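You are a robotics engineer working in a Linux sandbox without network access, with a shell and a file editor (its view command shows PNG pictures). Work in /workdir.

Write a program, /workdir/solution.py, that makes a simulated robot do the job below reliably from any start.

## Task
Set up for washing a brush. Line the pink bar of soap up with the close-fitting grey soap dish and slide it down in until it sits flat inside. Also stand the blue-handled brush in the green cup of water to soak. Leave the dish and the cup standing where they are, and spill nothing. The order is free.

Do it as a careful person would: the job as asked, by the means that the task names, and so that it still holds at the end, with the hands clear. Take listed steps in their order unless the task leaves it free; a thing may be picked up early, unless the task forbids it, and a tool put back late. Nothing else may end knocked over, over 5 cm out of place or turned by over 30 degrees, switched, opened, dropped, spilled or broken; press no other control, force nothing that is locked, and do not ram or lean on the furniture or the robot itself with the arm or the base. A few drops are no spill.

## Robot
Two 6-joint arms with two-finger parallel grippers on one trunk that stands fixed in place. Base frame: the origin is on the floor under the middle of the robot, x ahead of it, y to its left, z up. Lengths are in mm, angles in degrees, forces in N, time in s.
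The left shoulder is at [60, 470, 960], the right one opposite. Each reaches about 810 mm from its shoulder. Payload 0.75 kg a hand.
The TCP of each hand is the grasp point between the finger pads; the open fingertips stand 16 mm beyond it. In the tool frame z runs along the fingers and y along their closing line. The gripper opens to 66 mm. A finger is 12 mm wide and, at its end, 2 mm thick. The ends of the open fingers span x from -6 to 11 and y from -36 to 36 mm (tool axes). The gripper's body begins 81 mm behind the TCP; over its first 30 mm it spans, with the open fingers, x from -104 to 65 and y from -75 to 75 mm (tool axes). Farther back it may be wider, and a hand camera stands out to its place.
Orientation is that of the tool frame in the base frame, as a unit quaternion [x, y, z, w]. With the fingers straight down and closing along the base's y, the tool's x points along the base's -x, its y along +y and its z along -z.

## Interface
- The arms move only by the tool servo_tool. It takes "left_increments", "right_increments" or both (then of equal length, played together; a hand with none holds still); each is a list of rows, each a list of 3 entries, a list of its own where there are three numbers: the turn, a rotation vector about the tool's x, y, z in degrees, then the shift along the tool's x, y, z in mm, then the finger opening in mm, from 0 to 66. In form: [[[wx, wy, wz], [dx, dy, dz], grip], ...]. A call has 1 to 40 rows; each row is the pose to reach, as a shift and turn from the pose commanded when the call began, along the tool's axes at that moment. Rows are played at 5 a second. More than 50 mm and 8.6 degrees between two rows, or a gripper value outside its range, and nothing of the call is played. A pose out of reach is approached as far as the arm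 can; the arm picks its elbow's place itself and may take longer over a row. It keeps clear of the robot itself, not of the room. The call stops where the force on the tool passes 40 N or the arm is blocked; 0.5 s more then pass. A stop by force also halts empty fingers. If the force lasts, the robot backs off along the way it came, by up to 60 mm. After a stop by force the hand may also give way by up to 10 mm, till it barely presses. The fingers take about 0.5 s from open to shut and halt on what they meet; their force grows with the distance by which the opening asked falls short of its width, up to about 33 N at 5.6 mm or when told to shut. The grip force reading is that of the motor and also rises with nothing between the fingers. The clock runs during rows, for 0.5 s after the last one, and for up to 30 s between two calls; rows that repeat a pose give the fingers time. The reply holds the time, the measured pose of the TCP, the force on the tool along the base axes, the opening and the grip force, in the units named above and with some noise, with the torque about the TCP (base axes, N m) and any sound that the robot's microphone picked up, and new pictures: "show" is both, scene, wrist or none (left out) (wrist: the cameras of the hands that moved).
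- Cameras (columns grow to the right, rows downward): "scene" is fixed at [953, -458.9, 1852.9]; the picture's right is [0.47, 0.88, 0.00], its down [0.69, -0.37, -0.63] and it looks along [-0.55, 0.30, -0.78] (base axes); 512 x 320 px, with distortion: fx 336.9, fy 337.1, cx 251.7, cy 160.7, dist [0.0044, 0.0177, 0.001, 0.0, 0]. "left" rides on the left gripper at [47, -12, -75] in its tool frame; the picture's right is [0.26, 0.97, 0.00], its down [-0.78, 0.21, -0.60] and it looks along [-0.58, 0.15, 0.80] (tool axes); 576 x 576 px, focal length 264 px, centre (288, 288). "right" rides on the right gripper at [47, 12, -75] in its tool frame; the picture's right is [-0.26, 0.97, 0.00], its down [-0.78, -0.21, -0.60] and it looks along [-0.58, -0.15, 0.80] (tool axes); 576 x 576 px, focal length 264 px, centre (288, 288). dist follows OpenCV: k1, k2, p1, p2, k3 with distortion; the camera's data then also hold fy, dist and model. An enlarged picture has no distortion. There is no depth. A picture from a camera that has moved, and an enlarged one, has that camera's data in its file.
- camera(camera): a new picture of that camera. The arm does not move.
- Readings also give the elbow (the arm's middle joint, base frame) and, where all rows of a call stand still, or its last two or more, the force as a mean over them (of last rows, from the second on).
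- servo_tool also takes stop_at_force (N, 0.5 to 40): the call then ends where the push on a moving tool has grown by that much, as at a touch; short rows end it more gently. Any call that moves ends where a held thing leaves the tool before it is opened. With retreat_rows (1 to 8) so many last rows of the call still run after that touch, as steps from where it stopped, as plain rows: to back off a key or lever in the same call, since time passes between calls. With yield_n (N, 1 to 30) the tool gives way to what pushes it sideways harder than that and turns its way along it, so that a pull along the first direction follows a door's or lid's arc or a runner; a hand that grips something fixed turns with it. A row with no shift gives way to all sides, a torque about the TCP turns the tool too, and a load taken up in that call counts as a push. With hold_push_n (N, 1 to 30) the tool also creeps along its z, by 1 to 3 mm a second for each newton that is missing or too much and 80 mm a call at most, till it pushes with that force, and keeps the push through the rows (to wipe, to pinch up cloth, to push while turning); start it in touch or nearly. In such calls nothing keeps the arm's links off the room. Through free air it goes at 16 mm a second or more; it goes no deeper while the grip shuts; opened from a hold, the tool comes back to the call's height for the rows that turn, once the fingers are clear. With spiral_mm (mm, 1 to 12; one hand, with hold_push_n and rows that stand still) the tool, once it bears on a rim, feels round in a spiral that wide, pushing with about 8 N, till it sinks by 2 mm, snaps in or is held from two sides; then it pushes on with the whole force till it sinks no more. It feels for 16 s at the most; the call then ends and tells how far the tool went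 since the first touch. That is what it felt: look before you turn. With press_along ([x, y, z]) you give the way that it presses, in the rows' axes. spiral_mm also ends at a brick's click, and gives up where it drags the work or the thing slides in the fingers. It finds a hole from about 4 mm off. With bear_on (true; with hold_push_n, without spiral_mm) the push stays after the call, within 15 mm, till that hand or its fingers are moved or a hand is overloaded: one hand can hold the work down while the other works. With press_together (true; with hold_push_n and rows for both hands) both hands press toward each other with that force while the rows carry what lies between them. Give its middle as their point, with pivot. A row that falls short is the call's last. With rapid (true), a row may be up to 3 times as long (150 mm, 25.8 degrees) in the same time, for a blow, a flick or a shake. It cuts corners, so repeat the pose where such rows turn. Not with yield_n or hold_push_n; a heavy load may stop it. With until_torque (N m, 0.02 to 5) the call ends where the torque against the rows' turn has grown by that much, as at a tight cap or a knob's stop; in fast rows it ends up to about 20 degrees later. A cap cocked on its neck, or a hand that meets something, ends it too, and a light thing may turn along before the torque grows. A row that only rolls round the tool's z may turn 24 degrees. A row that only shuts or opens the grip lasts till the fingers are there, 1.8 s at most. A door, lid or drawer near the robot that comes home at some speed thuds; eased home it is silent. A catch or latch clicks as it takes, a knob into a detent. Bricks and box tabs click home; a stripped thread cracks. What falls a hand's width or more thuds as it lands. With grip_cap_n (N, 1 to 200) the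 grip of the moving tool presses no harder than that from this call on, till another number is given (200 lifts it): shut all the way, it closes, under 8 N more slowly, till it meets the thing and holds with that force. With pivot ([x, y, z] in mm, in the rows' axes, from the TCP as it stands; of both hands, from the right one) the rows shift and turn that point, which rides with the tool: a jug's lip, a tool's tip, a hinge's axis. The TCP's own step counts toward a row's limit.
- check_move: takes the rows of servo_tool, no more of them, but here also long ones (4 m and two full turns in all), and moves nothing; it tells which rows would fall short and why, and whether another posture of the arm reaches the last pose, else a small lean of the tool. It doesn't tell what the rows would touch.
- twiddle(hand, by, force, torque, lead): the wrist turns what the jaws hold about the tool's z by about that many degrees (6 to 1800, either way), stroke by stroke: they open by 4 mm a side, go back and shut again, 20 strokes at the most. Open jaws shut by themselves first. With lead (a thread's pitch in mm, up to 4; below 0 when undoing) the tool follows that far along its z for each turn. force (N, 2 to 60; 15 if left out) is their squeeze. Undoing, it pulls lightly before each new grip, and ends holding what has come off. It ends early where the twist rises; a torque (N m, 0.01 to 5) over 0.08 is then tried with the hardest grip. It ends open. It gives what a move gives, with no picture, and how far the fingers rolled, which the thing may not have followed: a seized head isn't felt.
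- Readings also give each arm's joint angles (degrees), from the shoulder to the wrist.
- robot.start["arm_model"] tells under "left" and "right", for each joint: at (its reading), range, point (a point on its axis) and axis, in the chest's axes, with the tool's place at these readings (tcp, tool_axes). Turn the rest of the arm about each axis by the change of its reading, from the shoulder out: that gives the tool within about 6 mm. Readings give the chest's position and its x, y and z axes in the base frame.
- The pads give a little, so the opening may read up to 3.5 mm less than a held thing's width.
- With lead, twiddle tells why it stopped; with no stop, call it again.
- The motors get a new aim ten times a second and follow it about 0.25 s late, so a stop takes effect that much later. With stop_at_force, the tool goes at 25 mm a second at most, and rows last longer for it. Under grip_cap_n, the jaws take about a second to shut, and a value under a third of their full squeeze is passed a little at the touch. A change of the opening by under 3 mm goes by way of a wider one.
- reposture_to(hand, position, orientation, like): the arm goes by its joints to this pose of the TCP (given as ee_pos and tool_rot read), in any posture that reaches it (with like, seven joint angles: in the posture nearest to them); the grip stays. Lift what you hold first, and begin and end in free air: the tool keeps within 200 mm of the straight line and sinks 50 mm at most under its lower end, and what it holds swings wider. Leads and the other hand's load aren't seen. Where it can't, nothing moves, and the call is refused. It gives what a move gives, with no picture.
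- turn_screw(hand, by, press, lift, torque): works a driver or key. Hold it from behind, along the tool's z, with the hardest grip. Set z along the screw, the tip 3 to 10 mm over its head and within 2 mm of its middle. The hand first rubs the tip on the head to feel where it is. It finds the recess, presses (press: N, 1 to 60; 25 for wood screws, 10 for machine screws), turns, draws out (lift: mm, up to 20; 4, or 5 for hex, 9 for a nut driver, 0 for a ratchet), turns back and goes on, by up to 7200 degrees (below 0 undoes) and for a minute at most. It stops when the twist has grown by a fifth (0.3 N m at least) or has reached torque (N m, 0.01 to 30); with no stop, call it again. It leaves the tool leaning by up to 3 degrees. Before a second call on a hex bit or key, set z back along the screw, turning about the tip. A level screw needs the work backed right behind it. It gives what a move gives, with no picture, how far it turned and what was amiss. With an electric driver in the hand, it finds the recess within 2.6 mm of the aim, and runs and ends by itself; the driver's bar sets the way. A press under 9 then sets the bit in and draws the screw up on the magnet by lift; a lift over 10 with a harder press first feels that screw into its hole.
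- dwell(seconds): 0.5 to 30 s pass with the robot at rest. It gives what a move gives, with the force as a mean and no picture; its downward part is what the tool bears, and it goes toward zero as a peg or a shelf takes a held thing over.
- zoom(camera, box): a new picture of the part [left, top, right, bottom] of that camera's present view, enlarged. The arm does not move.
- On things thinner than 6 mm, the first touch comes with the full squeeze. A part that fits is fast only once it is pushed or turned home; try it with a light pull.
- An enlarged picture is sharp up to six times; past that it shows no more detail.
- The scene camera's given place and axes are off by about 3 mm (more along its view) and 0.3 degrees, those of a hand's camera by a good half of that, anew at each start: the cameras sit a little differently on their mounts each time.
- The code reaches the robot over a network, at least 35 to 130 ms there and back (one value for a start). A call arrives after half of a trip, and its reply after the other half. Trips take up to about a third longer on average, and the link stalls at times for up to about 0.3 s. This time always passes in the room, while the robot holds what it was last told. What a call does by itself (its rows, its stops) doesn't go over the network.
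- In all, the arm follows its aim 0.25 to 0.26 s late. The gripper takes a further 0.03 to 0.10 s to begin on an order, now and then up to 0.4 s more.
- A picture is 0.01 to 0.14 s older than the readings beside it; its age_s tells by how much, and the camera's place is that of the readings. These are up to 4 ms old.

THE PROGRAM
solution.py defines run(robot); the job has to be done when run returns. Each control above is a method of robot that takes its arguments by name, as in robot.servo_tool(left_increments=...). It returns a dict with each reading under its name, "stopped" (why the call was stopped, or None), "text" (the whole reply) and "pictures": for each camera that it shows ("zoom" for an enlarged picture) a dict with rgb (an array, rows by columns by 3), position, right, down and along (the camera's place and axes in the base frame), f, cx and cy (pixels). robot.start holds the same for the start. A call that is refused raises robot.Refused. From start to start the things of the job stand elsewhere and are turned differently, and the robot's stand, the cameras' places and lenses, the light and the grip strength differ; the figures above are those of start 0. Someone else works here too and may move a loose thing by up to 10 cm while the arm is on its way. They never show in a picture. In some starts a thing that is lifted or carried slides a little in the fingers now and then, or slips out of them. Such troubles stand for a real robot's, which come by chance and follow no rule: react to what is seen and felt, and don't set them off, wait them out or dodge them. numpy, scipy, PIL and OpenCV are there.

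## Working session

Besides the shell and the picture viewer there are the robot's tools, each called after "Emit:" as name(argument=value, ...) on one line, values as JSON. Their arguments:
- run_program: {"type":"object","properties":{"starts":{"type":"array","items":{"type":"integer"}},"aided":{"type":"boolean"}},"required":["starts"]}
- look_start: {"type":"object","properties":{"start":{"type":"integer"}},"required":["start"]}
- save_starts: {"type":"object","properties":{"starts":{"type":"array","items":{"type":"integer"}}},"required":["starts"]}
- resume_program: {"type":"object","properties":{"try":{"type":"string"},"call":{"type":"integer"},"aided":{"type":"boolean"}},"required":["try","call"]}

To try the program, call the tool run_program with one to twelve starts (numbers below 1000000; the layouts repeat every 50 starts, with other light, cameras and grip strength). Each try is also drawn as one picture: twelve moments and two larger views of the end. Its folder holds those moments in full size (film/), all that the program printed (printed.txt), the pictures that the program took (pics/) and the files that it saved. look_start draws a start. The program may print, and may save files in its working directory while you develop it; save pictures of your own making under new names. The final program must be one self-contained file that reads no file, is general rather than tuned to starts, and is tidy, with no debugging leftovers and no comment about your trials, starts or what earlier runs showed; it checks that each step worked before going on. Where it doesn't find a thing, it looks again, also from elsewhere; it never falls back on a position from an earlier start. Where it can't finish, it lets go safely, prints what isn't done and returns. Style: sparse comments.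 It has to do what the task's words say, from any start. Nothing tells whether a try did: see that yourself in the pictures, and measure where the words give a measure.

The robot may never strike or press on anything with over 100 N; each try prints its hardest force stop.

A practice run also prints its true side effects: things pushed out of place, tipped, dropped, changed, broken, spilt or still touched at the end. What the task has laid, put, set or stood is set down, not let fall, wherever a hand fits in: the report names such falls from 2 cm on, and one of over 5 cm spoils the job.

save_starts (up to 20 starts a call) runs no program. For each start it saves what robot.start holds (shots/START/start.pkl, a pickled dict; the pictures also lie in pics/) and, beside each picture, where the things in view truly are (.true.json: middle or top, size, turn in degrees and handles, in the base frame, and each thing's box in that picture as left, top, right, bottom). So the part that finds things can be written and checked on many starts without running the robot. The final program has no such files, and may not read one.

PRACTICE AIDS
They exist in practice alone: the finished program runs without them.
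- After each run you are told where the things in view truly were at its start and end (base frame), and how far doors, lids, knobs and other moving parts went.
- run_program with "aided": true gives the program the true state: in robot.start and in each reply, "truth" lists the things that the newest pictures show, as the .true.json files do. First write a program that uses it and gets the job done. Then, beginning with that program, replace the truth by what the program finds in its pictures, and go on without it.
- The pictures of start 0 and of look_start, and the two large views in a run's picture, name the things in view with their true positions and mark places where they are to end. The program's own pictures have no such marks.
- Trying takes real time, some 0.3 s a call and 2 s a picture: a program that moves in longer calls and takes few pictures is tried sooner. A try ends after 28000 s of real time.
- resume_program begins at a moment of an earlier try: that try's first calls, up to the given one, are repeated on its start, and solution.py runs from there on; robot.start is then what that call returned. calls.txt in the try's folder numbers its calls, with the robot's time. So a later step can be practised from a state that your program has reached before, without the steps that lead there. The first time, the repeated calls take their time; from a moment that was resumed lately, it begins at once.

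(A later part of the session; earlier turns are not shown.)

View /workdir/runs/064_start2074/film.png

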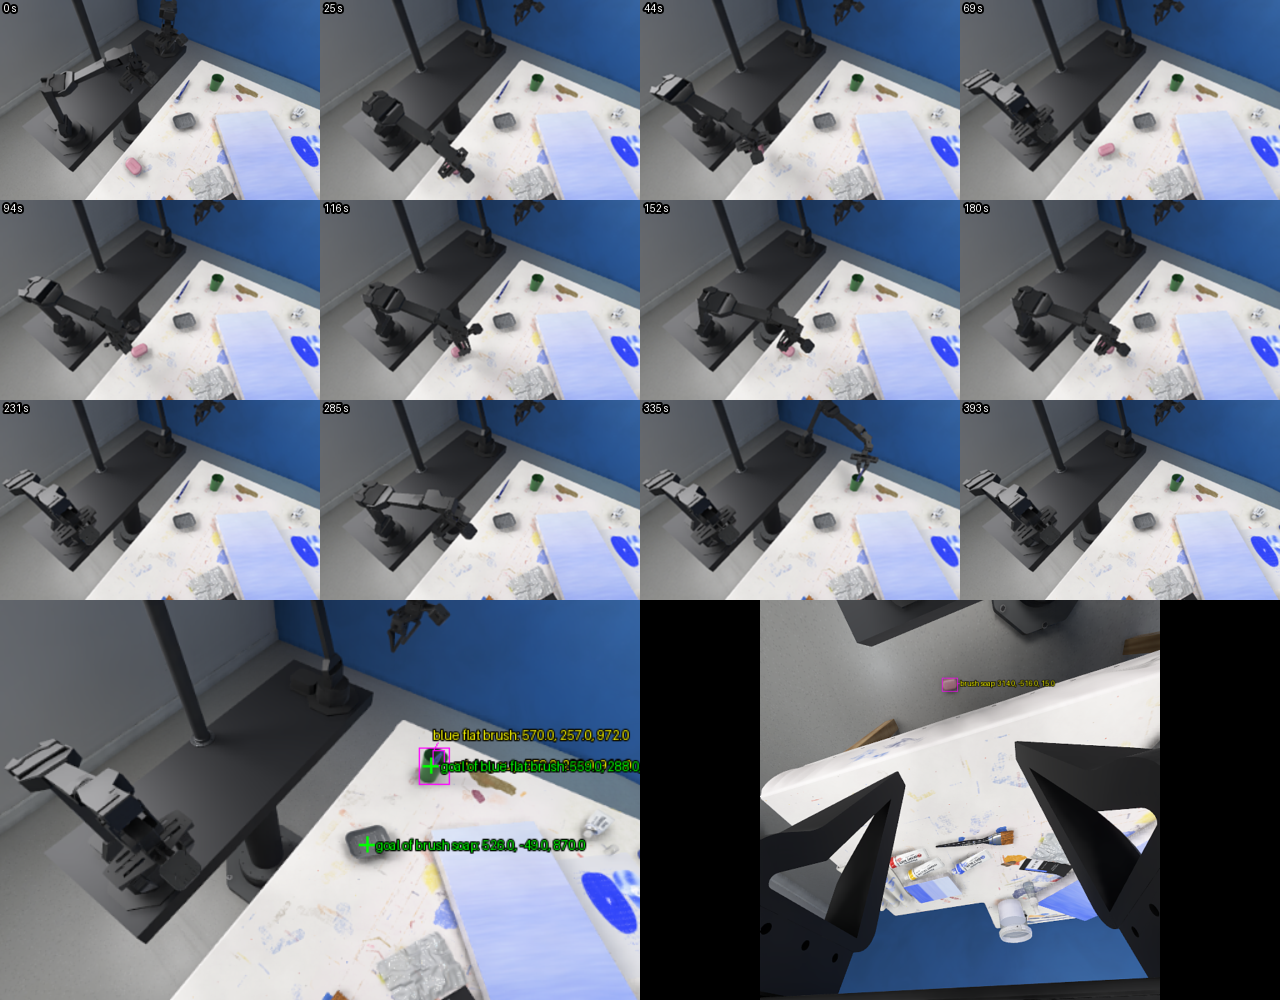

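```bash
cd /workdir && ls && wc -l src/*.py && cat dev/dd.py && ls runs/064_start2074 && cat runs/064_start2074/printed.txt | head -80
```

```text
__pycache__
build.sh
dev
lay.py
m0.png
m1.png
m2.png
m3.png
o.txt
o2.txt
pics
reach.py
replay.txt
runs
shots
solution.py
src
start0
tab.py
v.png
w.png
w0.png
w1.png
   92 src/a_geom.py
   96 src/b_view.py
  376 src/c_things.py
  103 src/d_map.py
  250 src/e_arm.py
  556 src/f_job.py
 1473 total
import sys,glob,json,re; sys.path.insert(0,'dev')
from prog import *
np.set_printoptions(precision=1,suppress=True)
def load(f):
    j=json.load(open(f[:-4]+'.json')); j['rgb']=cv2.imread(f)[...,::-1]
    for k in ('position','right','down','along'): j[k]=np.array(j[k])
    return View(j)
if __name__=='__main__':
    t=[]
    for n in sys.argv[2:]:
        f=f'runs/{sys.argv[1]}/pics/{int(n):03d}_zoom.png'; v=load(f); d=Dish(); im=cv2.imread(f)
        for p in d.patches(v)[:3]:
            for g in d.guesses(v,p):
                m,T=d.judge(v,g); print(n,'guess',g[:2,3],round(heading(g[:3,0])),'->',round(m,2),T[:2,3],round(heading(T[:3,0])),np.round(d.fit([v],g)[1:],2)*100, round(d.merit(v,T),2))
        for m,T in d.detect(v):
            for p in v.project(carry(T,d.points[:48])): cv2.circle(im,(int(p[0]),int(p[1])),1,(0,0,255),-1)
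        cv2.putText(im,n,(5,20),0,0.7,(0,0,255),2); t.append(cv2.resize(im,(640,400)))
    if len(t)%2: t.append(0*t[0])
    cv2.imwrite('v.png',np.vstack([np.hstack(t[i:i+2]) for i in range(0,len(t),2)]))
calls.txt
film
film.png
pics
printed.txt
solution.py
Working on the soap.
Coming in afresh with the soap: the dish is not where it was.
Coming in afresh with the soap: the dish is not where it was.
Setback: the dish is not where it was.
Working on the soap.
Setback: it slipped out.
Working on the soap.
Coming in afresh with the soap: the dish is not where it was.
Coming in afresh with the soap: the dish is not where it was.
Setback: the dish is not where it was.
Working on the soap.
Setback: it slipped out.
Working on the soap.
Setback: it or the dish is not to be seen.
Working on the brush.
Setback: it slipped out.
Working on the brush.
Working on the soap.
Setback: it or the dish is not to be seen.
Not done: the soap is not in the dish.
```

```bash
cd /workdir && cat src/f_job.py
```

```text
# ---------------------------------------------------------------- the job

DETOUR = 6.0  # the strain that justifies laying a thing down to grip it anew
CRAMPED = 40.0  # the strain that justifies letting the fingers touch the dish
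PUSH = 46.0  # how far a thing is pushed when the fingers cannot get at it
SURE = 0.65  # the merit from which a thing counts as seen
SLANTS = 0, -8, 8, -16, 16, -30, 30, -60, 60
TRIES = 12


def excess(value, scale):
    return (np.maximum(value, 0) / scale) ** 2


class Job:
    def __init__(self, robot):
        self.robot = robot
        self.arms = [Arm(robot, "left"), Arm(robot, "right")]
        self.dish, self.cup = Dish(), Cup()
        self.soap, self.brush = Soap(self.dish), Brush(self.cup)
        self.things = [self.cup, self.dish, self.soap, self.brush]
        self.scene = View(robot.start["pictures"]["scene"])
        self.map = TableMap()

    # ------------------------------------------------------------ seeing

    def enlarge(self, pixel, width, beyond):
        size = np.minimum(np.array([1, 0.625]) * max(width, 86), self.scene.size)
        corner = np.clip(pixel - size / 2, 0, self.scene.size - size)
        box = np.r_[corner, corner + size].round().astype(int).tolist()
        view = View(self.robot.zoom(camera="scene", box=box)["pictures"]["zoom"])
        for arm in self.arms:
            arm.hide_in(view, beyond)
        return view

    def zoom(self, point, width=400):
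        return self.enlarge(self.scene.project(point), width / self.scene.mm_per_pixel(point), point)

    def sweep(self):
        """Enlarged pictures of the whole work area; they also go into the map."""
        middle = np.array([480, 0, TABLE])
        width = max(440 / self.scene.mm_per_pixel(middle), 86)
        stride = np.array([0.88, 0.53]) * width
        uv = self.scene.project(np.array(list(product(range(250, 760, 25), range(-550, 560, 25), [TABLE]))))
        uv = uv[self.scene.shows(uv) & (sample(self.scene.table, uv) > 0)]
        counts = np.ceil(np.ptp(uv, axis=0) / stride)
        first = (uv.min(0) + uv.max(0) - counts * stride) / 2
        cells, numbers = np.unique((uv - first) // stride, axis=0, return_counts=True)
        views = [self.enlarge(first + (cell + 0.5) * stride, width, middle) for cell in cells[numbers > 6]]
        for view in views:
            self.map.add(view)
        return views

    def hand_view(self, arm):
        """The hand's picture, and whether it told where the hand truly is."""
        view = arm.picture()
        fix = self.map.locate(view, arm.pose, arm.mount)
        if fix:
            arm.adjust_to(*fix)
        view.pose = arm.pose @ arm.mount
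        return view, bool(fix)

    def may_lean(self, thing):
        return any(other.distance(carry(thing.pose, thing.points)).min() < 20 for other in self.others(thing))

    def others(self, *left_out):
        carried = [arm.load for arm in self.arms]
        return [thing for thing in self.things if thing.pose is not None and thing not in [*left_out, *carried]]

    def mask_cup(self, thing, view):
        """The cup is tall enough to hide the things on the table."""
        if thing is not self.cup and self.cup.pose is not None:
            points = carry(self.cup.pose, self.cup.upper_part)
            ahead = view.depth(points) > 5
            if ahead.any():
                view.hide(points[ahead])
        return view

    def confirm(self, thing, point):
        """Look closely round the point for the thing."""
        for _ in range(2):
            view = self.mask_cup(thing, self.zoom(point))
            for arm in self.arms:
                if arm.load:
                    view.hide(carry(arm.pose @ inv(arm.grasp), arm.load.hull))
            merit, T = (0, None) if thing.pose is None or thing.holder else thing.judge(view, thing.pose)
            if merit < 0.9:
                merit, T = best_of([(merit, T), *thing.detect(view)])
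            if merit < 0.3 or norm(thing.middle(T) - point) < 35:
                break
            point = thing.middle(T)
        if merit > SURE:
            thing.pose = T
        return merit > SURE

    def spot(self, thing, views):
        found = [item for view in views for item in thing.detect(self.mask_cup(thing, view))]
        found.sort(key=lambda item: -item[0])
        return any(self.confirm(thing, thing.middle(T)) for merit, T in found[:4] if merit > 0.2)

    def search(self, thing):
        """Look for the thing with the cameras of the free hands."""
        for arm in self.arms:
            if arm.load is None:
                for y in (330, 80):
                    self.travel(arm, shift(390, y * arm.side, 1110) @ turn("y", 195))
                    view, located = self.hand_view(arm)
                    merit, T = best_of(thing.detect(self.mask_cup(thing, view)))
                    if merit > (SURE if located else 0.5):
                        thing.pose = T
                        self.park(arm)
                        return True
                self.park(arm)
        return False

    def find(self, thing, views=()):
        found = (thing.pose is not None and self.confirm(thing, thing.middle(thing.pose))
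                 or self.spot(thing, views) or self.spot(thing, self.sweep()) or self.search(thing))
        if not found:
            thing.pose = None
        return found

    def find_in_holder(self, thing, views=()):
        view = self.zoom(thing.holder.middle(thing.holder.pose), thing.holder.surround)
        T = thing.pose_in_holder([view, *views])
        if T is not None:
            thing.pose = T
        out_of_sight = view.shows(view.project(carry(thing.holder.pose, thing.holder.core))).mean() < 0.4
        return T is not None or out_of_sight and thing.pose is not None and thing.is_home()

    # ------------------------------------------------------------ planning

    def clearance(self, arm, q, gap, obstacles, carried=None):
        """The least distance of the arm, and of what it carries, from the table and the obstacles."""
        tool = arm.frames(q)[2]
        tips = np.vstack([finger(gap, -1), finger(gap, 1)] + ([] if carried is None else [carried]))
        parts = [(carry(tool, tips), -6), (carry(tool, BODY), 3), (arm.links(q), 45)]
        least = np.inf
        for points, radius in parts:
            walls = np.minimum(790 - points[..., 0], 680 - np.abs(points[..., 1]))
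            floor = points[..., 2] - TABLE + (28 if radius < 0 else 0)
            distances = [walls, floor] + [thing.distance(points) for thing in obstacles]
            least = np.minimum(least, np.min(distances, axis=(0, -1)) - radius)
        return least

    def swing_room(self, arm, q):
        """How near the brush could come to the cup if it slid and swung down in the fingers."""
        if arm.load is not self.brush or self.cup.pose is None:
            return np.inf
        tool = arm.frames(q)[2]
        ways = np.linspace((tool @ inv(arm.grasp))[:, :3, 0], -UP, 5)
        ways /= norm(ways, axis=-1, keepdims=True)
        return self.cup.distance((tool @ PADS)[:, :3] + np.multiply.outer(np.linspace(0, 195, 9), ways)).min()

    def strain(self, arm, poses, thing, left_out, rise):
        """How awkward it is to come down to each tool pose."""
        flat = poses.reshape(-1, 4, 4)
        total = np.zeros(len(flat))
        for share in (0, 0.33, 0.67, 1):
            usable = np.isfinite(total)
            q, lean = arm.solve(raised(flat[usable], share * rise))
            lean = lean / (1 + 2 * share)
            slack = arm.slack(q)[:, [0, 1, 3, 4, 5]].min(1)
            room = np.full(len(q), -1.0)
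            fits = (lean < 16) & (slack > 3)
            room[fits] = self.clearance(arm, q[fits], thing.opening, self.others(thing, *left_out))
            cost = (excess(lean, 3.5) + excess(60 - q[:, 2], 15) + excess(20 - slack, 10)
                    + excess(30 - room, 11) + excess(8 - room, 1.5))
            total[usable] = np.maximum(total[usable], np.where(room > 0, cost, np.inf))
        return total.reshape(poses.shape[:-2])

    def home_strain(self, arm, thing, grasps):
        poses = thing.homes()[:, None] @ grasps
        cost = self.strain(arm, poses, thing, thing.passable, thing.stages[0]) + thing.home_strain
        if thing is self.brush:  # a lean of the tool would swing its tip off the cup's mouth
            cost += excess(arm.solve(raised(poses, thing.stages[1]))[1], 1.5)
        return cost

    def hindrance(self):
        """For each home of the brush, how much its handle there would hinder setting the soap in."""
        soap, lying, costs = self.soap, self.brush.pose, []
        if self.dish.pose is None or soap.pose is not None and soap.is_home():
            return 0
        for pose in self.brush.standing():
            self.brush.pose = pose
            costs.append(min(self.home_strain(arm, soap, soap.grasps[SPOTS == 0]).min() for arm in self.arms))
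        self.brush.pose = lying
        costs = np.minimum(costs, 100)
        return np.max([np.roll(costs, swing) for swing in range(-2, 3)], 0)[:, None] - costs.min()

    def room(self, thing, poses):
        return np.min([other.distance(carry(poses, thing.hull)) for other in self.others(thing)], axis=(0, -1))

    def rests(self, thing):
        """Poses on the bare table where the thing can be laid."""
        places = np.array(list(product(range(280, 600, 35), range(-420, 421, 40), [TABLE + thing.rest])))
        poses = (shift(places)[:, None] @ turn("z", np.arange(0, 360, 20))).reshape(-1, 4, 4)
        room = np.minimum(self.room(thing, poses), self.map.room(carry(poses, thing.hull)).min(1) + 12)
        return poses[room >= min(35, np.percentile(room, 95))]

    def onward(self, thing, rests):
        """The least strain of taking the thing home from each of the rests."""
        grasps, own_strain = thing.grasps[SPOTS == 0], thing.grasp_strain[SPOTS == 0]
        return np.min([self.strain(arm, rests[:, None] @ grasps, thing, [], 60)
                       + own_strain + self.home_strain(arm, thing, grasps).min(0) for arm in self.arms], axis=(0, 2))

    def easiest(self, thing, cost):
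        """The arm and the number of the pose with the least cost."""
        if np.isinf(cost.min()):
            thing.blocked += 1
            raise Setback("it cannot be reached")
        a, g = np.unravel_index(cost.argmin(), cost.shape)
        return self.arms[a], g

    def taking(self, thing, left_out=()):
        poses = thing.pose @ thing.grasps
        return np.array([self.strain(arm, poses, thing, left_out, 70) for arm in self.arms]) + thing.grasp_strain

    def choose_grasp(self, thing):
        taking = np.minimum(self.taking(thing), self.taking(thing, thing.passable) + CRAMPED)
        cost = taking + [self.home_strain(arm, thing, thing.grasps).min(0) for arm in self.arms]
        if cost.min() > taking.min() + DETOUR:
            rests = self.rests(thing)
            onward = self.onward(thing, rests)[:, None] + DETOUR
            for arm, direct, first in zip(self.arms, cost, taking):
                usable = first < taking.min() + DETOUR
                laying = self.strain(arm, rests[:, None] @ thing.grasps[usable], thing, [], 60)
                direct[usable] = np.minimum(direct[usable], first[usable] + (laying + onward).min(0))
        arm, g = self.easiest(thing, cost)
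        return arm, thing.grasps[g]

    def choose_rest(self, arm, thing, onward=True):
        """Where to lay the load, and the strain; one that has turned in the fingers goes down at a slant."""
        rests = self.rests(thing)
        for slant in SLANTS:
            tilted = turn("y", slant)
            poses = rests @ raised(tilted, thing.hull[:, 2].min() - carry(tilted, thing.hull)[:, 2].min())
            cost = self.strain(arm, poses @ arm.grasp, thing, [], 60) + abs(slant) / 2
            if np.isfinite(cost.min()):
                cost += norm(rests[:, :3, 3] - arm.pose[:3, 3], axis=1) / 400
                if onward:
                    cost += self.onward(thing, rests)
                return poses[cost.argmin()], cost.min()
        return None, np.inf

    def beside_cup(self, arm, T):
        """The pose T, shifted toward the hand till a dangling brush would miss the cup."""
        ring = rounded_box(130, 130, 130, 0) + [*(self.cup.pose - T)[:2, 3], 0]
        poses = shift(ring) @ T
        cost = self.strain(arm, poses, self.brush, [], 0) + norm(poses[:, :3, 3] - arm.pose[:3, 3], axis=1) / 5
        return poses[cost.argmin()] if np.isfinite(cost.min()) else T

    def choose_stroke(self, thing):
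        """Tool poses that take shut fingertips behind the thing and push it to where it is nearer and has more room."""
        ways = turn("z", heading(thing.pose[:3, 0]) + thing.pushes)[:, :3, 0]
        ends = shift(PUSH * ways) @ thing.pose
        far = np.min([norm(ends[:, :3, 3] - arm.shoulder, axis=1) for arm in self.arms], 0)
        room = self.room(thing, ends)
        way = ways[(np.maximum(far, 560) / 3 + excess(40 - room, 8) + excess(-room, 2)).argmin()]
        behind = (thing.hull @ thing.pose[:3, :3].T @ way).min()
        run = np.linspace(behind - (32 if self.may_lean(thing) else 9), behind + PUSH, 40)
        points = [*thing.middle(thing.pose)[:2], TABLE + 12] + np.outer(run, way)
        points[:, 2] = TABLE + np.clip(40 - thing.holder.distance(points), 1.5 * thing.rest, 37)
        tools = (turn("z", np.arange(0, 180, 15))[:, None] @ thing.grasps[SPOTS == 0]).reshape(-1, 4, 4)
        strokes = shift(points) @ tools[:, None]
        cost = [self.strain(arm, strokes[:, [0, -1]], thing, thing.passable, 60).max(1) for arm in self.arms]
        arm, g = self.easiest(thing, cost + excess(angle(tools[:, :3, 2], -UP), 15))
        return arm, strokes[g]

    # ------------------------------------------------------------ moving

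    def travel(self, arm, T):
        """Go to the pose T by the lowest way that keeps clear of everything."""
        goal = arm.joints_for(T)
        carried = carry(inv(arm.grasp), arm.load.hull) if arm.load else None
        best, most = None, -np.inf
        for rise, drop in sorted(product((0, 25, 60, 110, 170, 240), (0, 25, 60, 110, 170)), key=sum):
            path = arm.path(goal, rise, drop)
            room = self.clearance(arm, path, arm.gap, self.others(), carried)
            spare = min(room.min() - min(room[0], room[-1], 35), room[20:-20].min() - (20 if arm.load else 35),
                        self.swing_room(arm, path[20:-20]) - 10)
            if spare > most:
                best, most = path, spare
            if spare > -2:
                break
        arm.follow(best)
        arm.settle(goal, 5, 2)

    def back_off(self, arm):
        """Rise out of the work, opening the fingers if they hold nothing."""
        if arm.load is None and arm.grip == 0:
            arm.set_grip(min(arm.gap + 14, 66))
        lowest = carry(arm.pose @ inv(arm.grasp), arm.load.hull)[:, 2].min() if arm.load else arm.pose[2, 3] - 16
        height = (115 if arm.load is self.brush else 42) + TABLE - lowest
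        if height > 5:
            arm.move(raised(arm.pose, height), tries=0)

    def park(self, arm):
        if np.abs(arm.readings - PARKED).max() > 5:
            if arm.pose[2, 3] < 1100 or abs(arm.q[3]) > 30:
                self.travel(arm, arm.frames(PARKED)[2])
            arm.reposture(PARKED)
        if arm.grip != 66:
            arm.set_grip(66)

    def descend(self, arm, sight, stages, within, way=UP):
        """Come down in stages, looking and correcting at each; `sight` tells the pose to reach."""
        goal = sight()
        for height in stages:
            for _ in range(3):
                arm.move(shift(height * way) @ goal)
                goal = sight()
                if norm(arm.miss(shift(height * way) @ goal)[:2]) < within:
                    break
        return goal

    # ------------------------------------------------------------ handling

    def track(self, thing, views, leeway, firm):
        views = [self.mask_cup(thing, view) for view in views]
        for reach in (10, 28):
            T, support, visible = thing.fit(views, thing.pose, leeway, reach)
            if visible < 0.2:
                return
            if support > firm:
                thing.pose = T
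                return
        raise Setback(f"the {thing.name} is not where it was")

    def look_at(self, arm, thing, in_doubt=False):
        wrist, located = self.hand_view(arm)
        views = [wrist, self.zoom(thing.middle(thing.pose))] if located else [wrist]
        if in_doubt and thing is self.brush and thing.merit(wrist, thing.pose) < 0.3:
            T, good = thing.leaning(views)
            thing.pose = T if good else thing.pose
        if self.may_lean(thing):
            self.track(thing, views, LOOSE, 0.5)
            thing.pose = thing.with_roll(wrist, thing.pose)
        else:
            thing.pose = shift(*thing.pose[:2, 3], TABLE + thing.rest) @ turn("z", heading(thing.pose[:3, 0]))
            self.track(thing, views, LYING if located else LOOSE * [0.3, 0.3, 1, 1, 1, 1], thing.firm)
        if max(thing.merit(view, thing.pose) for view in views) < 0.1:
            raise Setback("it looks different from close by")

    def approach(self, thing):
        arm, grasp = self.choose_grasp(thing)
        self.park(self.arms[arm is self.arms[0]])
        if arm.grip != thing.opening:
            arm.set_grip(thing.opening)
        self.travel(arm, raised(thing.pose @ grasp, 85))
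        return arm, grasp

    def pick(self, thing):
        def sight():
            self.look_at(arm, thing)
            return thing.pose @ grasp

        arm, grasp = self.approach(thing)
        if self.may_lean(thing) or thing.tries > 1:
            self.look_at(arm, thing, in_doubt=True)
            arm, grasp = self.approach(thing)
        crowded = self.may_lean(thing)
        goal = self.descend(arm, sight, (thing.rest + 18,), 2.5)
        arm.move(goal, step=8, tries=1)
        goal = sight()
        if arm.miss(goal)[2] < -3 and not crowded:
            arm.move(goal, step=8, tries=0)
        if norm(arm.miss(goal) @ thing.pose[:3, :3] / thing.play) > 1:
            raise Setback("the fingers did not get round it")
        arm.set_grip(0)
        if not thing.widths[0] < arm.gap < thing.widths[1] + (0 if crowded else 5):
            raise Setback("the fingers missed it or caught something else too")
        arm.load, arm.grasp = thing, inv(thing.pose) @ arm.pose
        arm.move(raised(arm.pose, TABLE + thing.rest + 42 - min(thing.pose[2, 3], TABLE + 40)), tries=0)
        return arm

    def look_at_load(self, arm):
        """Measure how the load sits in the fingers; returns views in which it is masked."""
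        thing = arm.load
        wrist, located = self.hand_view(arm)
        guess = arm.pose @ inv(arm.grasp)
        scene = self.zoom(guess[:3, 3] + guess[:3, 0] * (thing is self.brush) * 90, 520)
        views = [wrist] if thing is self.soap else [scene] + [wrist] * located
        T, support, _ = thing.fit(views, guess, GRIPPED, 16)
        if support < 0.6 and thing is self.brush:
            far, far_support, _ = thing.fit(views, thing.slid([scene, wrist], guess, arm.pose), GRIPPED, 16)
            if far_support > max(support + 0.25, 0.65):
                arm.grasp = inv(far) @ arm.pose
                raise Setback("it has moved in the fingers")
        if support > 0.35:
            arm.grasp = inv(thing.with_roll(wrist, T)) @ arm.pose
        thing.pose = arm.pose @ inv(arm.grasp)
        for view in (wrist, scene):
            view.hide(carry(thing.pose, thing.points))
        return [scene, wrist] if located else views

    def release(self, arm, goal):
        """Fingers that part widely inside the dish can jam in it, so see that the load has stayed behind."""
        thing, held = arm.load, arm.gap
        for parting in thing.partings:
            arm.move(goal, step=5, tries=1)
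            thing.pose, arm.load = arm.pose @ inv(arm.grasp), None
            arm.set_grip(held + parting)
            closing = arm.pose[:3, 1]
            away = -arm.pose[:3, 2] if abs(thing.pose[2, 0]) > 0.7 else UP - closing * closing[2]
            arm.move(shift(68 * away) @ arm.pose, tries=0)
            wrist, located = self.hand_view(arm)
            if thing.fit([wrist], arm.pose @ inv(arm.grasp), GRIPPED)[1] < 0.6:
                break
        return [wrist] * located

    def lay_down(self, arm, rest):
        def sight():
            self.look_at_load(arm)
            return rest @ arm.grasp

        if rest is None:
            raise Setback("there is no place to lay it")
        self.travel(arm, raised(rest @ arm.grasp, 42))
        self.release(arm, self.descend(arm, sight, (15,), 8))

    def place(self, arm):
        thing = arm.load
        self.look_at_load(arm)
        self.confirm(thing.holder, thing.holder.middle(thing.holder.pose))
        cost = self.home_strain(arm, thing, arm.grasp[None])[:, 0]
        if cost.min() > DETOUR:
            rest, other_cost = self.choose_rest(arm, thing)
            if other_cost + DETOUR < cost.min():
                return self.lay_down(arm, rest)
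        if np.isinf(cost.min()):
            raise Setback(f"the {thing.holder.name} cannot be reached")

        def sight():
            self.track(thing.holder, self.look_at_load(arm), LYING, thing.holder.firm)
            if thing is self.brush and not thing.clears_rim():
                raise Setback("its tip would miss the cup")
            return thing.homes()[cost.argmin()] @ arm.grasp

        home = thing.homes()[cost.argmin()]
        way = UP - [*home[:2, 0] * thing.slant, 0]
        above = shift(thing.stages[0] * way) @ home @ arm.grasp
        if thing is self.brush:
            self.travel(arm, self.beside_cup(arm, above))
        self.travel(arm, above)
        goal = self.descend(arm, sight, thing.stages[1:], 2 if thing is self.soap else 5, way)
        self.find_in_holder(thing, self.release(arm, goal))

    def tip_flat(self, soap):
        """The bar can come to rest on its rounded edge; a touch on its higher side tips it flat."""
        cost = np.array([self.strain(arm, soap.touches(), soap, [self.dish], 60) for arm in self.arms])
        arm, g = self.easiest(soap, cost + soap.grasp_strain[SPOTS == 0])

        def sight():
            self.look_at(arm, soap)
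            return soap.touches()[g]

        self.travel(arm, raised(soap.touches()[g], 60))
        goal = self.descend(arm, sight, (15,), 2)
        if not soap.is_home():
            arm.set_grip(0)
            arm.move(goal, step=3, tries=1)
            arm.move(raised(arm.pose, 30), step=4, tries=0)

    def rake(self, thing):
        def sight():
            self.hand_view(arm)
            return stroke[0]

        arm, stroke = self.choose_stroke(thing)
        thing.blocked = min(thing.blocked, 1)
        self.travel(arm, raised(stroke[0], 70))
        self.descend(arm, sight, (40,), 4)
        arm.set_grip(0)
        arm.move(stroke[0], step=8)
        arm.follow([arm.joints_for(T) for T in stroke], step=4)

    def attempt(self, thing):
        if thing.pose is None or thing.holder.pose is None:
            thing.tries += 3
            raise Setback(f"it or the {thing.holder.name} is not to be seen")
        if thing is self.soap and thing.tries % 3:
            if thing.is_inside():
                return self.tip_flat(thing)
            if thing.is_beside(10 if self.taking(thing).min() < CRAMPED else 25):
                return self.rake(thing)
        if thing.blocked > 1 and thing.tries % 3:
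            return self.rake(thing)
        if thing is self.brush:
            thing.home_strain = self.hindrance()
        arm = self.pick(thing)
        for _ in range(2):
            try:
                return self.place(arm)
            except Setback as setback:
                if arm.load is None:
                    raise
                print(f"Coming in afresh with the {thing.name}: {setback}.")
                self.back_off(arm)
                if not self.find(thing.holder):
                    raise
        self.place(arm)

    def clear(self, arm):
        """Lay down what the hand holds and take the hand out of the way."""
        for _ in range(4):
            try:
                self.back_off(arm)
                if arm.load:
                    self.lay_down(arm, self.choose_rest(arm, arm.load, onward=False)[0])
                return self.park(arm)
            except Setback as setback:
                print(f"The {arm.name} hand is not clear yet: {setback}.")

    def survey(self):
        """Find everything; returns the things that are not home yet."""
        views = []
        if not self.map.weight.any():
            views = self.sweep()
            for arm in self.arms:
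                self.hand_view(arm)
        for holder in (self.cup, self.dish):
            self.find(holder, views)
        left = []
        for thing in (self.soap, self.brush):
            if thing.holder.pose is None or not self.find_in_holder(thing):
                self.find(thing, views)
                left.append(thing)
            elif not thing.is_home():
                left.append(thing)
        return left

    def work(self):
        left = [self.soap, self.brush]
        for _ in range(3 * TRIES):
            for arm in self.arms:
                self.clear(arm)
            try:
                left = self.survey()
                thing = min(left, key=lambda thing: (thing.tries // 8, thing.blocked), default=None)
                if thing is None or thing.tries >= TRIES or any(arm.load for arm in self.arms):
                    break
                thing.tries += 1
                print(f"Working on the {thing.name}.")
                self.attempt(thing)
            except Setback as setback:
                print(f"Setback: {setback}.")
        return left


def run(robot):
    left = Job(robot).work()
    for thing in left:
        print(f"Not done: the {thing.name} is not in the {thing.holder.name}.")
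    if not left:
        print("Done: the soap lies in the dish and the brush stands in the cup.")
```

```bash
cd /workdir && cat src/c_things.py
```

```text
# ---------------------------------------------------------------- things

# How far a thing may differ from a guess: turns about, then shifts along, its own axes.
LYING = np.array([0, 0, 60, 60, 60, 0.0])
LOOSE = np.array([12, 12, 60, 60, 60, 10.0])
GRIPPED = np.array([0, 25, 6, 25, 5, 10.0])
REACHES = np.array([28, 16, 10, 6, 3, 2, 1.5])


def outline(view, points, count=100):
    """Evenly spaced points of a convex body's outline, as weights on `points`, with normals."""
    uv = view.project(points)
    a = cv2.convexHull(uv.astype(np.float32), returnPoints=False)[:, 0]
    b = np.roll(a, -1)
    lengths = norm(uv[b] - uv[a], axis=1) + 1e-9
    run = np.r_[0, np.cumsum(lengths)]
    at = (np.arange(count) + 0.5) * run[-1] / count
    k = np.searchsorted(run, at) - 1
    a, b = a[k], b[k]
    depth = view.mm_per_pixel(points)
    t = (at - run[k]) / lengths[k]
    t = t * depth[a] / (t * depth[a] + (1 - t) * depth[b])
    weights = np.zeros((count, len(points)))
    weights[np.arange(count), a] = 1 - t
    weights[np.arange(count), b] += t
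    normals = (uv[b] - uv[a])[:, ::-1] * [1, -1] / lengths[k, None]
    return weights, normals * np.sign(((uv[a] - uv[a].mean(0)) * normals).sum())


def find_edges(image, uv, normals, reach):
    """Where `image` falls most steeply along each normal, and by how much."""
    steps = np.arange(-np.ceil(reach) - 2, np.ceil(reach) + 2.1, 0.5)
    profile = sample(image, uv[:, None] + steps[:, None] * normals[:, None])
    fall, steps = profile[:, :-4] - profile[:, 4:], steps[2:-2]
    k = 1 + (fall * np.exp(-0.4 * (steps / reach) ** 2))[:, 1:-1].argmax(1)
    i = np.arange(len(uv))
    offset = steps[k] + 0.5 * peak_offset(fall[i, k - 1], fall[i, k], fall[i, k + 1])
    return uv + offset[:, None] * normals, fall[i, k]


def best_of(found):
    return max(found, key=lambda item: item[0], default=(0, None))


class Thing:
    """A thing known by its colour and convex outline; `pose` is where it was last seen."""
    yaws = range(0, 180, 10)
    uncoloured, firm, freedom = 0, 0.65, 1

    def __init__(self, holder=None):
        self.pose = None
        self.holder = holder
        self.tries = self.blocked = 0

    def middle(self, T):
        return T[:3] @ np.r_[np.mean(self.bounds[:2], 0), 1]

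    def reliable(self, points):
        return np.ones(len(points), bool)

    def distance(self, points):
        low, high, corner = self.bounds
        beyond = np.abs(carry(inv(self.pose), points) - np.add(low, high) / 2) - np.subtract(high, low) / 2
        side = norm(np.maximum(beyond[..., :2] + corner, 0), axis=-1) - corner
        top = beyond[..., 2]
        return np.hypot(np.maximum(side, 0), np.maximum(top, 0)) + np.minimum(np.maximum(side, top), 0)

    def fit(self, views, guess, leeway=LYING, reach=10):
        """Move `guess` onto edges within `reach`.

        Returns the pose, the share of its visible outline that lies on edges, and the share visible.
        """
        images = [self.contrast(*view.tone) for view in views]
        fits = [self.refine(views, images, guess, leeway * self.freedom, REACHES[REACHES <= most])
                for most in (reach, 3)]
        return max(fits, key=lambda fit: fit[1] * fit[2])

    def refine(self, views, images, guess, leeway, reaches):
        """The parameters are a change of pose and, for each view, how far its edges bleed outward."""
        def posed(x):
            return guess @ nudge(np.eye(4), x[:6])

        def misses(x):
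            T = posed(x)
            return np.concatenate([(((view.project(carry(T, local)) - edge) * normal).sum(1) + bleed) / slack
                                   for (view, local, edge, normal, slack), bleed in zip(found, x[6:])])

        x = np.zeros(6 + len(views))
        for reach in reaches:
            found, visible = [], 0
            for view, image in zip(views, images):
                weights, normals = outline(view, carry(posed(x), self.points))
                local = weights @ self.points
                points = carry(posed(x), local)
                uv, scale = view.project(points), view.mm_per_pixel(points)
                edges, strength = find_edges(image, uv, normals, np.clip(reach / np.median(scale), 2.5, 40))
                seen = view.shows(uv) & self.reliable(local)
                good = seen & view.shows(edges) & (strength > 0.03)
                visible += seen.sum()
                found.append((view, local[good], edges[good], normals[good],
                              np.maximum(0.6, 0.4 / scale[good]) * max(1, reach / 2.5)))
            if sum(len(item[1]) for item in found) < 12:
                return guess, 0.0, visible / 100
            x = robust_fit(misses, np.r_[leeway / 6, [0.2] * len(views)], x)[0]
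        return posed(x), (np.abs(misses(x)) < 2.5).sum() / visible, visible / 100

    def with_roll(self, view, T):
        return T

    def merit(self, view, T):
        """The share of the thing's core that shows its colour."""
        uv = view.project(carry(T, self.core))
        seen = view.shows(uv)
        return (self.colour(*view.tone_at(uv)) & seen).sum(-1) / np.maximum(seen.sum(-1), 8) + self.uncoloured

    def patches(self, view):
        """Patches of the thing's colour and of about its size, as points at its height."""
        on_table = morph(view.table, cv2.MORPH_DILATE, self.overhang) > view.hidden
        mask = morph(morph(self.colour(*view.tone) & on_table, cv2.MORPH_CLOSE, 5), cv2.MORPH_OPEN, self.grain)
        found = []
        for contour in cv2.findContours(mask, cv2.RETR_EXTERNAL, cv2.CHAIN_APPROX_NONE)[0]:
            points = view.on_plane(contour[:, 0], TABLE + self.height)
            area = cv2.contourArea(cv2.convexHull(points[:, :2].astype(np.float32)))
            x, y, _ = points.mean(0)
            if 0.15 < area / self.area < 5 and 150 < x < 800 and abs(y) < 700:
                found.append((abs(np.log(area / self.area)), points))
        return [points for _, points in sorted(found, key=lambda item: item[0])]

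    def guesses(self, view, patch):
        """The poses round a patch at which the outline meets the most contrast."""
        image, middle = self.contrast(*view.tone), (patch.max(0) + patch.min(0)) / 2
        shifts = np.array(list(product(range(-60, 61, 4), range(-60, 61, 4), [self.rest - self.height])))
        found = []
        for yaw in self.yaws:
            T = shift(middle) @ turn("z", yaw)
            weights, normals = outline(view, carry(T, self.points), 40)
            uv = view.project(carry(T, weights @ self.points) + shifts[:, None])
            step = normals * 3 / view.mm_per_pixel(middle)
            fall = np.clip(sample(image, uv - step) - sample(image, uv + step), -0.01, 0.08)
            score = (fall * view.shows(uv - step) * view.shows(uv + step)).sum(1)
            found.append((score.max(), shift(shifts[score.argmax()]) @ T))
        return [T for _, T in sorted(found, key=lambda item: -item[0])[:3]]

    def judge(self, view, guess):
        """The pose near the guess at which the thing rests on the table, after its merit."""
        T, support, visible = self.fit([view], guess)
        return min(support + 0.8 - self.firm, self.merit(view, T)) * min(1, visible / 0.35), T

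    def detect(self, view):
        return [best_of([self.judge(view, guess) for guess in self.guesses(view, patch)])
                for patch in self.patches(view)[:3]]


class Dish(Thing):
    """Origin on the table, x along its length. Its foot merges with its shadow, so only the rim counts."""
    name, height, rest, area, grain, overhang = "dish", 20, 0, 11000, 7, 1
    points = np.vstack([rounded_box(61, 43.8, 22, 23.6), rounded_box(49, 31.5, 14, 0)])
    core = rounded_box(57, 40, 19, 23)
    bounds = (-62, -45, 0), (62, 45, 24), 22
    firm, surround = 0.45, 400

    def reliable(self, points):
        return points[:, 2] > 22

    @staticmethod
    def contrast(r, g, b):
        return (blur(r + g + b, 6) - r - g - b) / 5

    @staticmethod
    def colour(r, g, b):
        return (g > 0.13) & (g < 0.68) & (np.abs(r - g) < 0.16 * g) & (np.abs(b - g) < 0.25 * g)


class Cup(Thing):
    """Origin on the table."""
    name, height, rest, area, grain, overhang = "cup", 50, 0, 8000, 3, 41
    points = np.vstack([rounded_box(36.7, 36.7, 36.7, 99.5), rounded_box(28, 28, 28, 0)])
    core = np.vstack([rounded_box(33, 33, 33, 95), rounded_box(25, 25, 25, 8)])
    upper_part = np.vstack([points[:48], rounded_box(31, 31, 31, 32)])
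    bounds = (-37, -37, 0), (37, 37, 100), 37
    yaws, uncoloured, freedom, surround = [0], 0.4, (1, 1, 0, 1, 1, 1), 640

    @staticmethod
    def contrast(r, g, b):
        return np.clip((g - (r + b) / 2) / (g + 0.1), 0, 0.3) - 0.3 * r

    @staticmethod
    def colour(r, g, b):
        return (g > 1.25 * r) & (g > 1.2 * b) & (g > 0.06)


SPOTS, FLIPS, TILTS = np.array(list(product(range(3), (0, 180), range(-45, 56, 5)))).T


def pinches(spots, dip):
    """Tool poses that close across a thing's y at the spots on its x, with the fingertips `dip` below it."""
    tips = shift(np.outer(5.2 * np.abs(np.sin(np.radians(TILTS))) - dip, UP))
    return (shift(np.outer(np.take(spots, SPOTS), [1, 0, 0])) @ turn("z", FLIPS) @ tips @ turn("y", 180 - TILTS)
            @ shift(-3, 0, -16))


class Soap(Thing):
    """Origin at its middle, x along its length."""
    name, height, rest, area, grain, overhang = "soap", 15, 15, 5000, 3, 15
    points = np.vstack([rounded_box(21.7 + 22.4 * r, 22.4 * r, 21.2 * r, z * side) * [1, 1.232, 1]
                        for r, z in ((1, 3), (0.96, 7.2), (0.89, 10.2), (0.78, 12.5), (0.64, 14.3), (0.45, 15.4))
                        for side in (-1, 1)])
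    core = 0.8 * points[::7]
    hull = np.vstack([rounded_box(43, 27, 22, z)[::3] for z in (-15, 15)])
    bounds = (-43, -28, -15), (43, 28, 15), 20
    grasps, grasp_strain = pinches((0, -17, 17), 9), ((TILTS + 5) / 24) ** 2 + 6 * (SPOTS > 0)
    widths, opening, partings, play = (45, 55.5), 66, (5.5, 3.5), 12
    stages, slant, pushes = (33, 20, 9), 0, np.arange(0, 360, 15)
    seatings = np.array(list(product((0, 180), (0, -9, 9))))
    home_strain = np.abs(seatings[:, 1:]) * 0.8

    @staticmethod
    def contrast(r, g, b):
        return np.clip(2 * (r - g) / (r + g + 1), 0, 0.25)

    @staticmethod
    def colour(r, g, b):
        return (r > 1.13 * g) & (r < 2.3 * g) & (b > 0.95 * g) & (b < 1.05 * r) & (r > 0.3)

    @property
    def passable(self):
        return [self.holder]

    def homes(self):
        yaws, rolls = self.seatings.T
        return self.holder.pose @ shift(np.outer(24 + 0.4 * np.abs(rolls), UP)) @ turn("z", yaws) @ turn("x", rolls)

    def with_roll(self, view, T):
        """The outline hardly tells how the bar is rolled, but the place of the lettering on its top does."""
        seen = self.fit([view], T, LYING, 3)[0]
        x, y = np.meshgrid(np.arange(-22, 22.1, 0.25), np.arange(-13, 13.1, 0.25))
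        uv = view.project(carry(seen, np.dstack([x, y, 14.2 - y * y / 90])))
        top = np.log(sample(view.rgb.sum(2), uv) + 20)
        strokes = np.abs(np.subtract(*(cv2.GaussianBlur(top, (0, 0), sigma, sigmaY=1.5) for sigma in (1.2, 4))))
        valid = morph(view.shows(uv), cv2.MORPH_ERODE, 17)
        rows = np.log((strokes * valid).sum(1) / (valid.sum(1) + 1e-6) + 1e-3)
        clarity = np.convolve(rows, np.repeat([-1 / 20, 0, 1 / 17, 0, -1 / 20], [10, 2, 17, 2, 10]), "valid")
        offset = y[20 + clarity.argmax(), 0]
        if clarity.max() < 0.8 or valid[clarity.argmax():][:41].mean() < 0.6:
            return T
        return T @ turn("x", -np.degrees(offset / 15))

    def pose_in_holder(self, views):
        """Its pose in the dish, or roughly that on the rim if it is near the dish but doesn't look flat."""
        scene = views[0]
        T, support, visible = self.fit(views, self.homes()[0], LOOSE * [0, 1, 0.3, 0.3, 0.3, 1])
        if support > 0.5 and visible > 0.3 and self.merit(scene, T) > 0.5:
            return self.with_roll(views[-1], T)
        for patch in self.patches(scene)[:1]:
            middle = scene.on_plane(scene.project(patch.mean(0)), TABLE + 28)
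            if self.holder.distance(middle[None])[0] < 40:
                merit, T = self.detect(scene)[0]
                if merit < 0.8 and self.merit(scene, T) > 0.6:
                    return shift(middle - T[:3, 3]) @ T
        return None

    def is_beside(self, gap):
        """Whether it lies outside the dish and no farther from it than the gap."""
        middle = np.array([[*self.pose[:2, 3], TABLE + 12]])
        return self.holder.distance(middle)[0] > 3 and self.holder.distance(carry(self.pose, self.points)).min() < gap

    def is_inside(self):
        T = inv(self.holder.pose) @ self.pose
        return norm(T[:2, 3]) < 13 and T[2, 3] < 29 and np.abs(T[1:3, 0]).max() < 0.17

    def is_home(self):
        return self.is_inside() and angle(self.pose[:3, 2], UP) < 7

    def touches(self):
        """Tool poses at which shut fingertips bear on the bar's higher side once it lies flat."""
        flat = shift(*self.pose[:2, 3], TABLE + 24) @ turn("z", heading(self.pose[:3, 0]))
        return flat @ shift(0, 19 * np.sign(self.pose[2, 1]), 19) @ self.grasps[SPOTS == 0]


class Brush(Thing):
    """Origin on its axis where it is gripped, x toward the bristles. The outline is that of the handle."""
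    name, height, rest, area, grain, overhang = "brush", 7, 6.5, 1900, 1, 15
    END, NECK, TIP = -73, 84, 139
    points = np.array([[x, r * np.cos(t), 0.84 * r * np.sin(t)]
                       for x, r in ((END, 1.5), (END + 2, 2.8), (-30, 5), (0, 6.5), (30, 7.3), (NECK, 5.8))
                       for t in np.arange(16) * np.pi / 8])
    # Points that look plain, pale blue (the bristles) and deep blue.
    probes = (np.array([*product(range(-72, -39, 8), (-11, 11), [0]), *product((-88, -80, 147, 155), (-6, 0, 6), [0])]),
              np.array(list(product(range(120, 137, 4), range(-8, 9, 4), [0]))),
              np.array(list(product(range(-68, 81, 4), [0], [0]))))
    hull = np.array([[x, side * (13 if x > 90 else 5), 0.0] for x in np.linspace(END, TIP, 15) for side in (-1, 1)])
    bounds = (END, -10, -7), (TIP, 10, 7), 5
    grasps = pinches((0, -42, 65), 5.6)
    grasp_strain = np.where(FLIPS, 2 + ((TILTS + 10) / 24) ** 2, ((TILTS - 12) / 24) ** 2) + 12 * (SPOTS > 0)
    widths, opening, partings, play = (6, 15), 34, (32,), (20, 8, 8)
    stages, slant, pushes = (180, 105, 55, 20), 0.3, np.array([-90, 90])  # the slant centres its tip in the cup's mouth
    home_strain, freedom, passable = 0, (0, 1, 1, 1, 1, 1), ()

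    @staticmethod
    def contrast(r, g, b):
        return np.clip((b - r) / (b + r + 0.1), 0, 0.4) * 0.5 - 0.25 * r

    @staticmethod
    def colour(r, g, b):
        return (b > 1.45 * r) & (b > 1.3 * g) & (r < 0.55) & (b > 0.12)

    def votes(self, view, T):
        """For the probes of each kind, 1 if one looks right, -1 if it looks wrong, and 0 if it doesn't tell."""
        votes = []
        for probes, scores in zip(self.probes, ((1, -1, -1), (-1, 1, -1), (-1, 0, 1))):
            uv = view.project(carry(T, probes))
            r, g, b = view.tone_at(uv)
            votes.append(np.choose(np.where(self.colour(r, g, b), 2, b - r > 0.08), scores) * view.shows(uv))
        return votes

    def guesses(self, view, patch):
        x, y, _ = patch.mean(0)
        along = heading(np.linalg.svd(patch - patch.mean(0), full_matrices=False)[2][0])
        yaws, slides = np.array(list(product(np.add.outer([0, 180], range(-6, 7, 2)).ravel(), range(-90, 80, 3)))).T
        poses = shift(x, y, TABLE + self.rest) @ turn("z", along + yaws) @ shift(np.outer(slides, [1, 0, 0]))
        return [self.likeliest([view], poses)]

    def likeliest(self, views, poses):
        return poses[sum(np.hstack(self.votes(view, poses)).sum(1) for view in views).argmax()]

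    def slid(self, views, T, tool):
        """Its likeliest pose if it has slid and swung far from T in the fingers."""
        x, _, z = (inv(T) @ tool)[:3] @ PADS
        slides = shift(np.array(list(product(range(-80, 71, 5), [0], (-6, 0, 6)))))
        poses = T @ shift(x, 0, z) @ turn("y", np.arange(-120, 121, 4))[:, None] @ slides
        return self.likeliest(views, poses.reshape(-1, 4, 4))

    def leaning(self, views):
        """The best fit with the bristles on the table and the handle on the cup's rim, and whether it is good."""
        yaws, offsets, pitches = np.array(list(product(range(0, 360, 2), range(-30, 31, 5), range(28, 45, 2)))).T
        out = np.sqrt(41 ** 2 - offsets ** 2) + 102 / np.tan(np.radians(pitches))
        poses = (raised(self.holder.pose, 3) @ turn("z", yaws) @ shift(np.column_stack([out, offsets, 0 * out]))
                 @ turn("y", pitches) @ shift(-self.TIP, 0, 0))
        T, support, visible = self.fit(views, self.likeliest(views, poses), LOOSE)
        return T, support > 0.7 and visible > 0.5

    def merit(self, view, T):
        votes = np.hstack(self.votes(view, T))
        return votes.sum() / max(np.abs(votes).sum(), 30)

    def homes(self, pitch=72, tip=11):
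        """Bristles on the cup's floor, the handle leaning across to the rim."""
        return (self.holder.pose @ turn("z", np.arange(0, 360, 10)) @ shift(tip, 0, 10) @ turn("y", pitch)
                @ shift(-self.TIP, 0, 0))

    def standing(self):
        """The poses in which it comes to rest from its homes."""
        return self.homes(64, 23)

    def clears_rim(self):
        """Whether its tip is still high up, or over the middle of the cup's mouth, or inside the cup."""
        x, y, z, _ = inv(self.holder.pose) @ self.pose @ [self.TIP, 0, 0, 1]
        return z > 140 or np.hypot(x, y) < (20 if z > 90 else 37)

    def pose_in_holder(self, views):
        """It stands in the cup if its blue shows in the cup's mouth, unless its bristles show outside."""
        mouth = carry(self.holder.pose, rounded_box(33, 33, 33, 99))
        blue = [(self.colour(*view.tone) & (view.fill(mouth) > view.hidden)).sum() * view.mm_per_pixel(mouth[0]) ** 2
                for view in views]
        if max(blue) < 100:
            return None
        T, good = self.leaning(views)
        if good and self.merit(views[0], T) > 0.8 and self.votes(views[0], T)[1].sum() > 8:
            return T
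        poses = self.standing()
        return poses[sum(self.votes(view, poses)[2].sum(1) for view in views).argmax()]

    def is_home(self):
        return self.pose[2, 0] < -0.85
```

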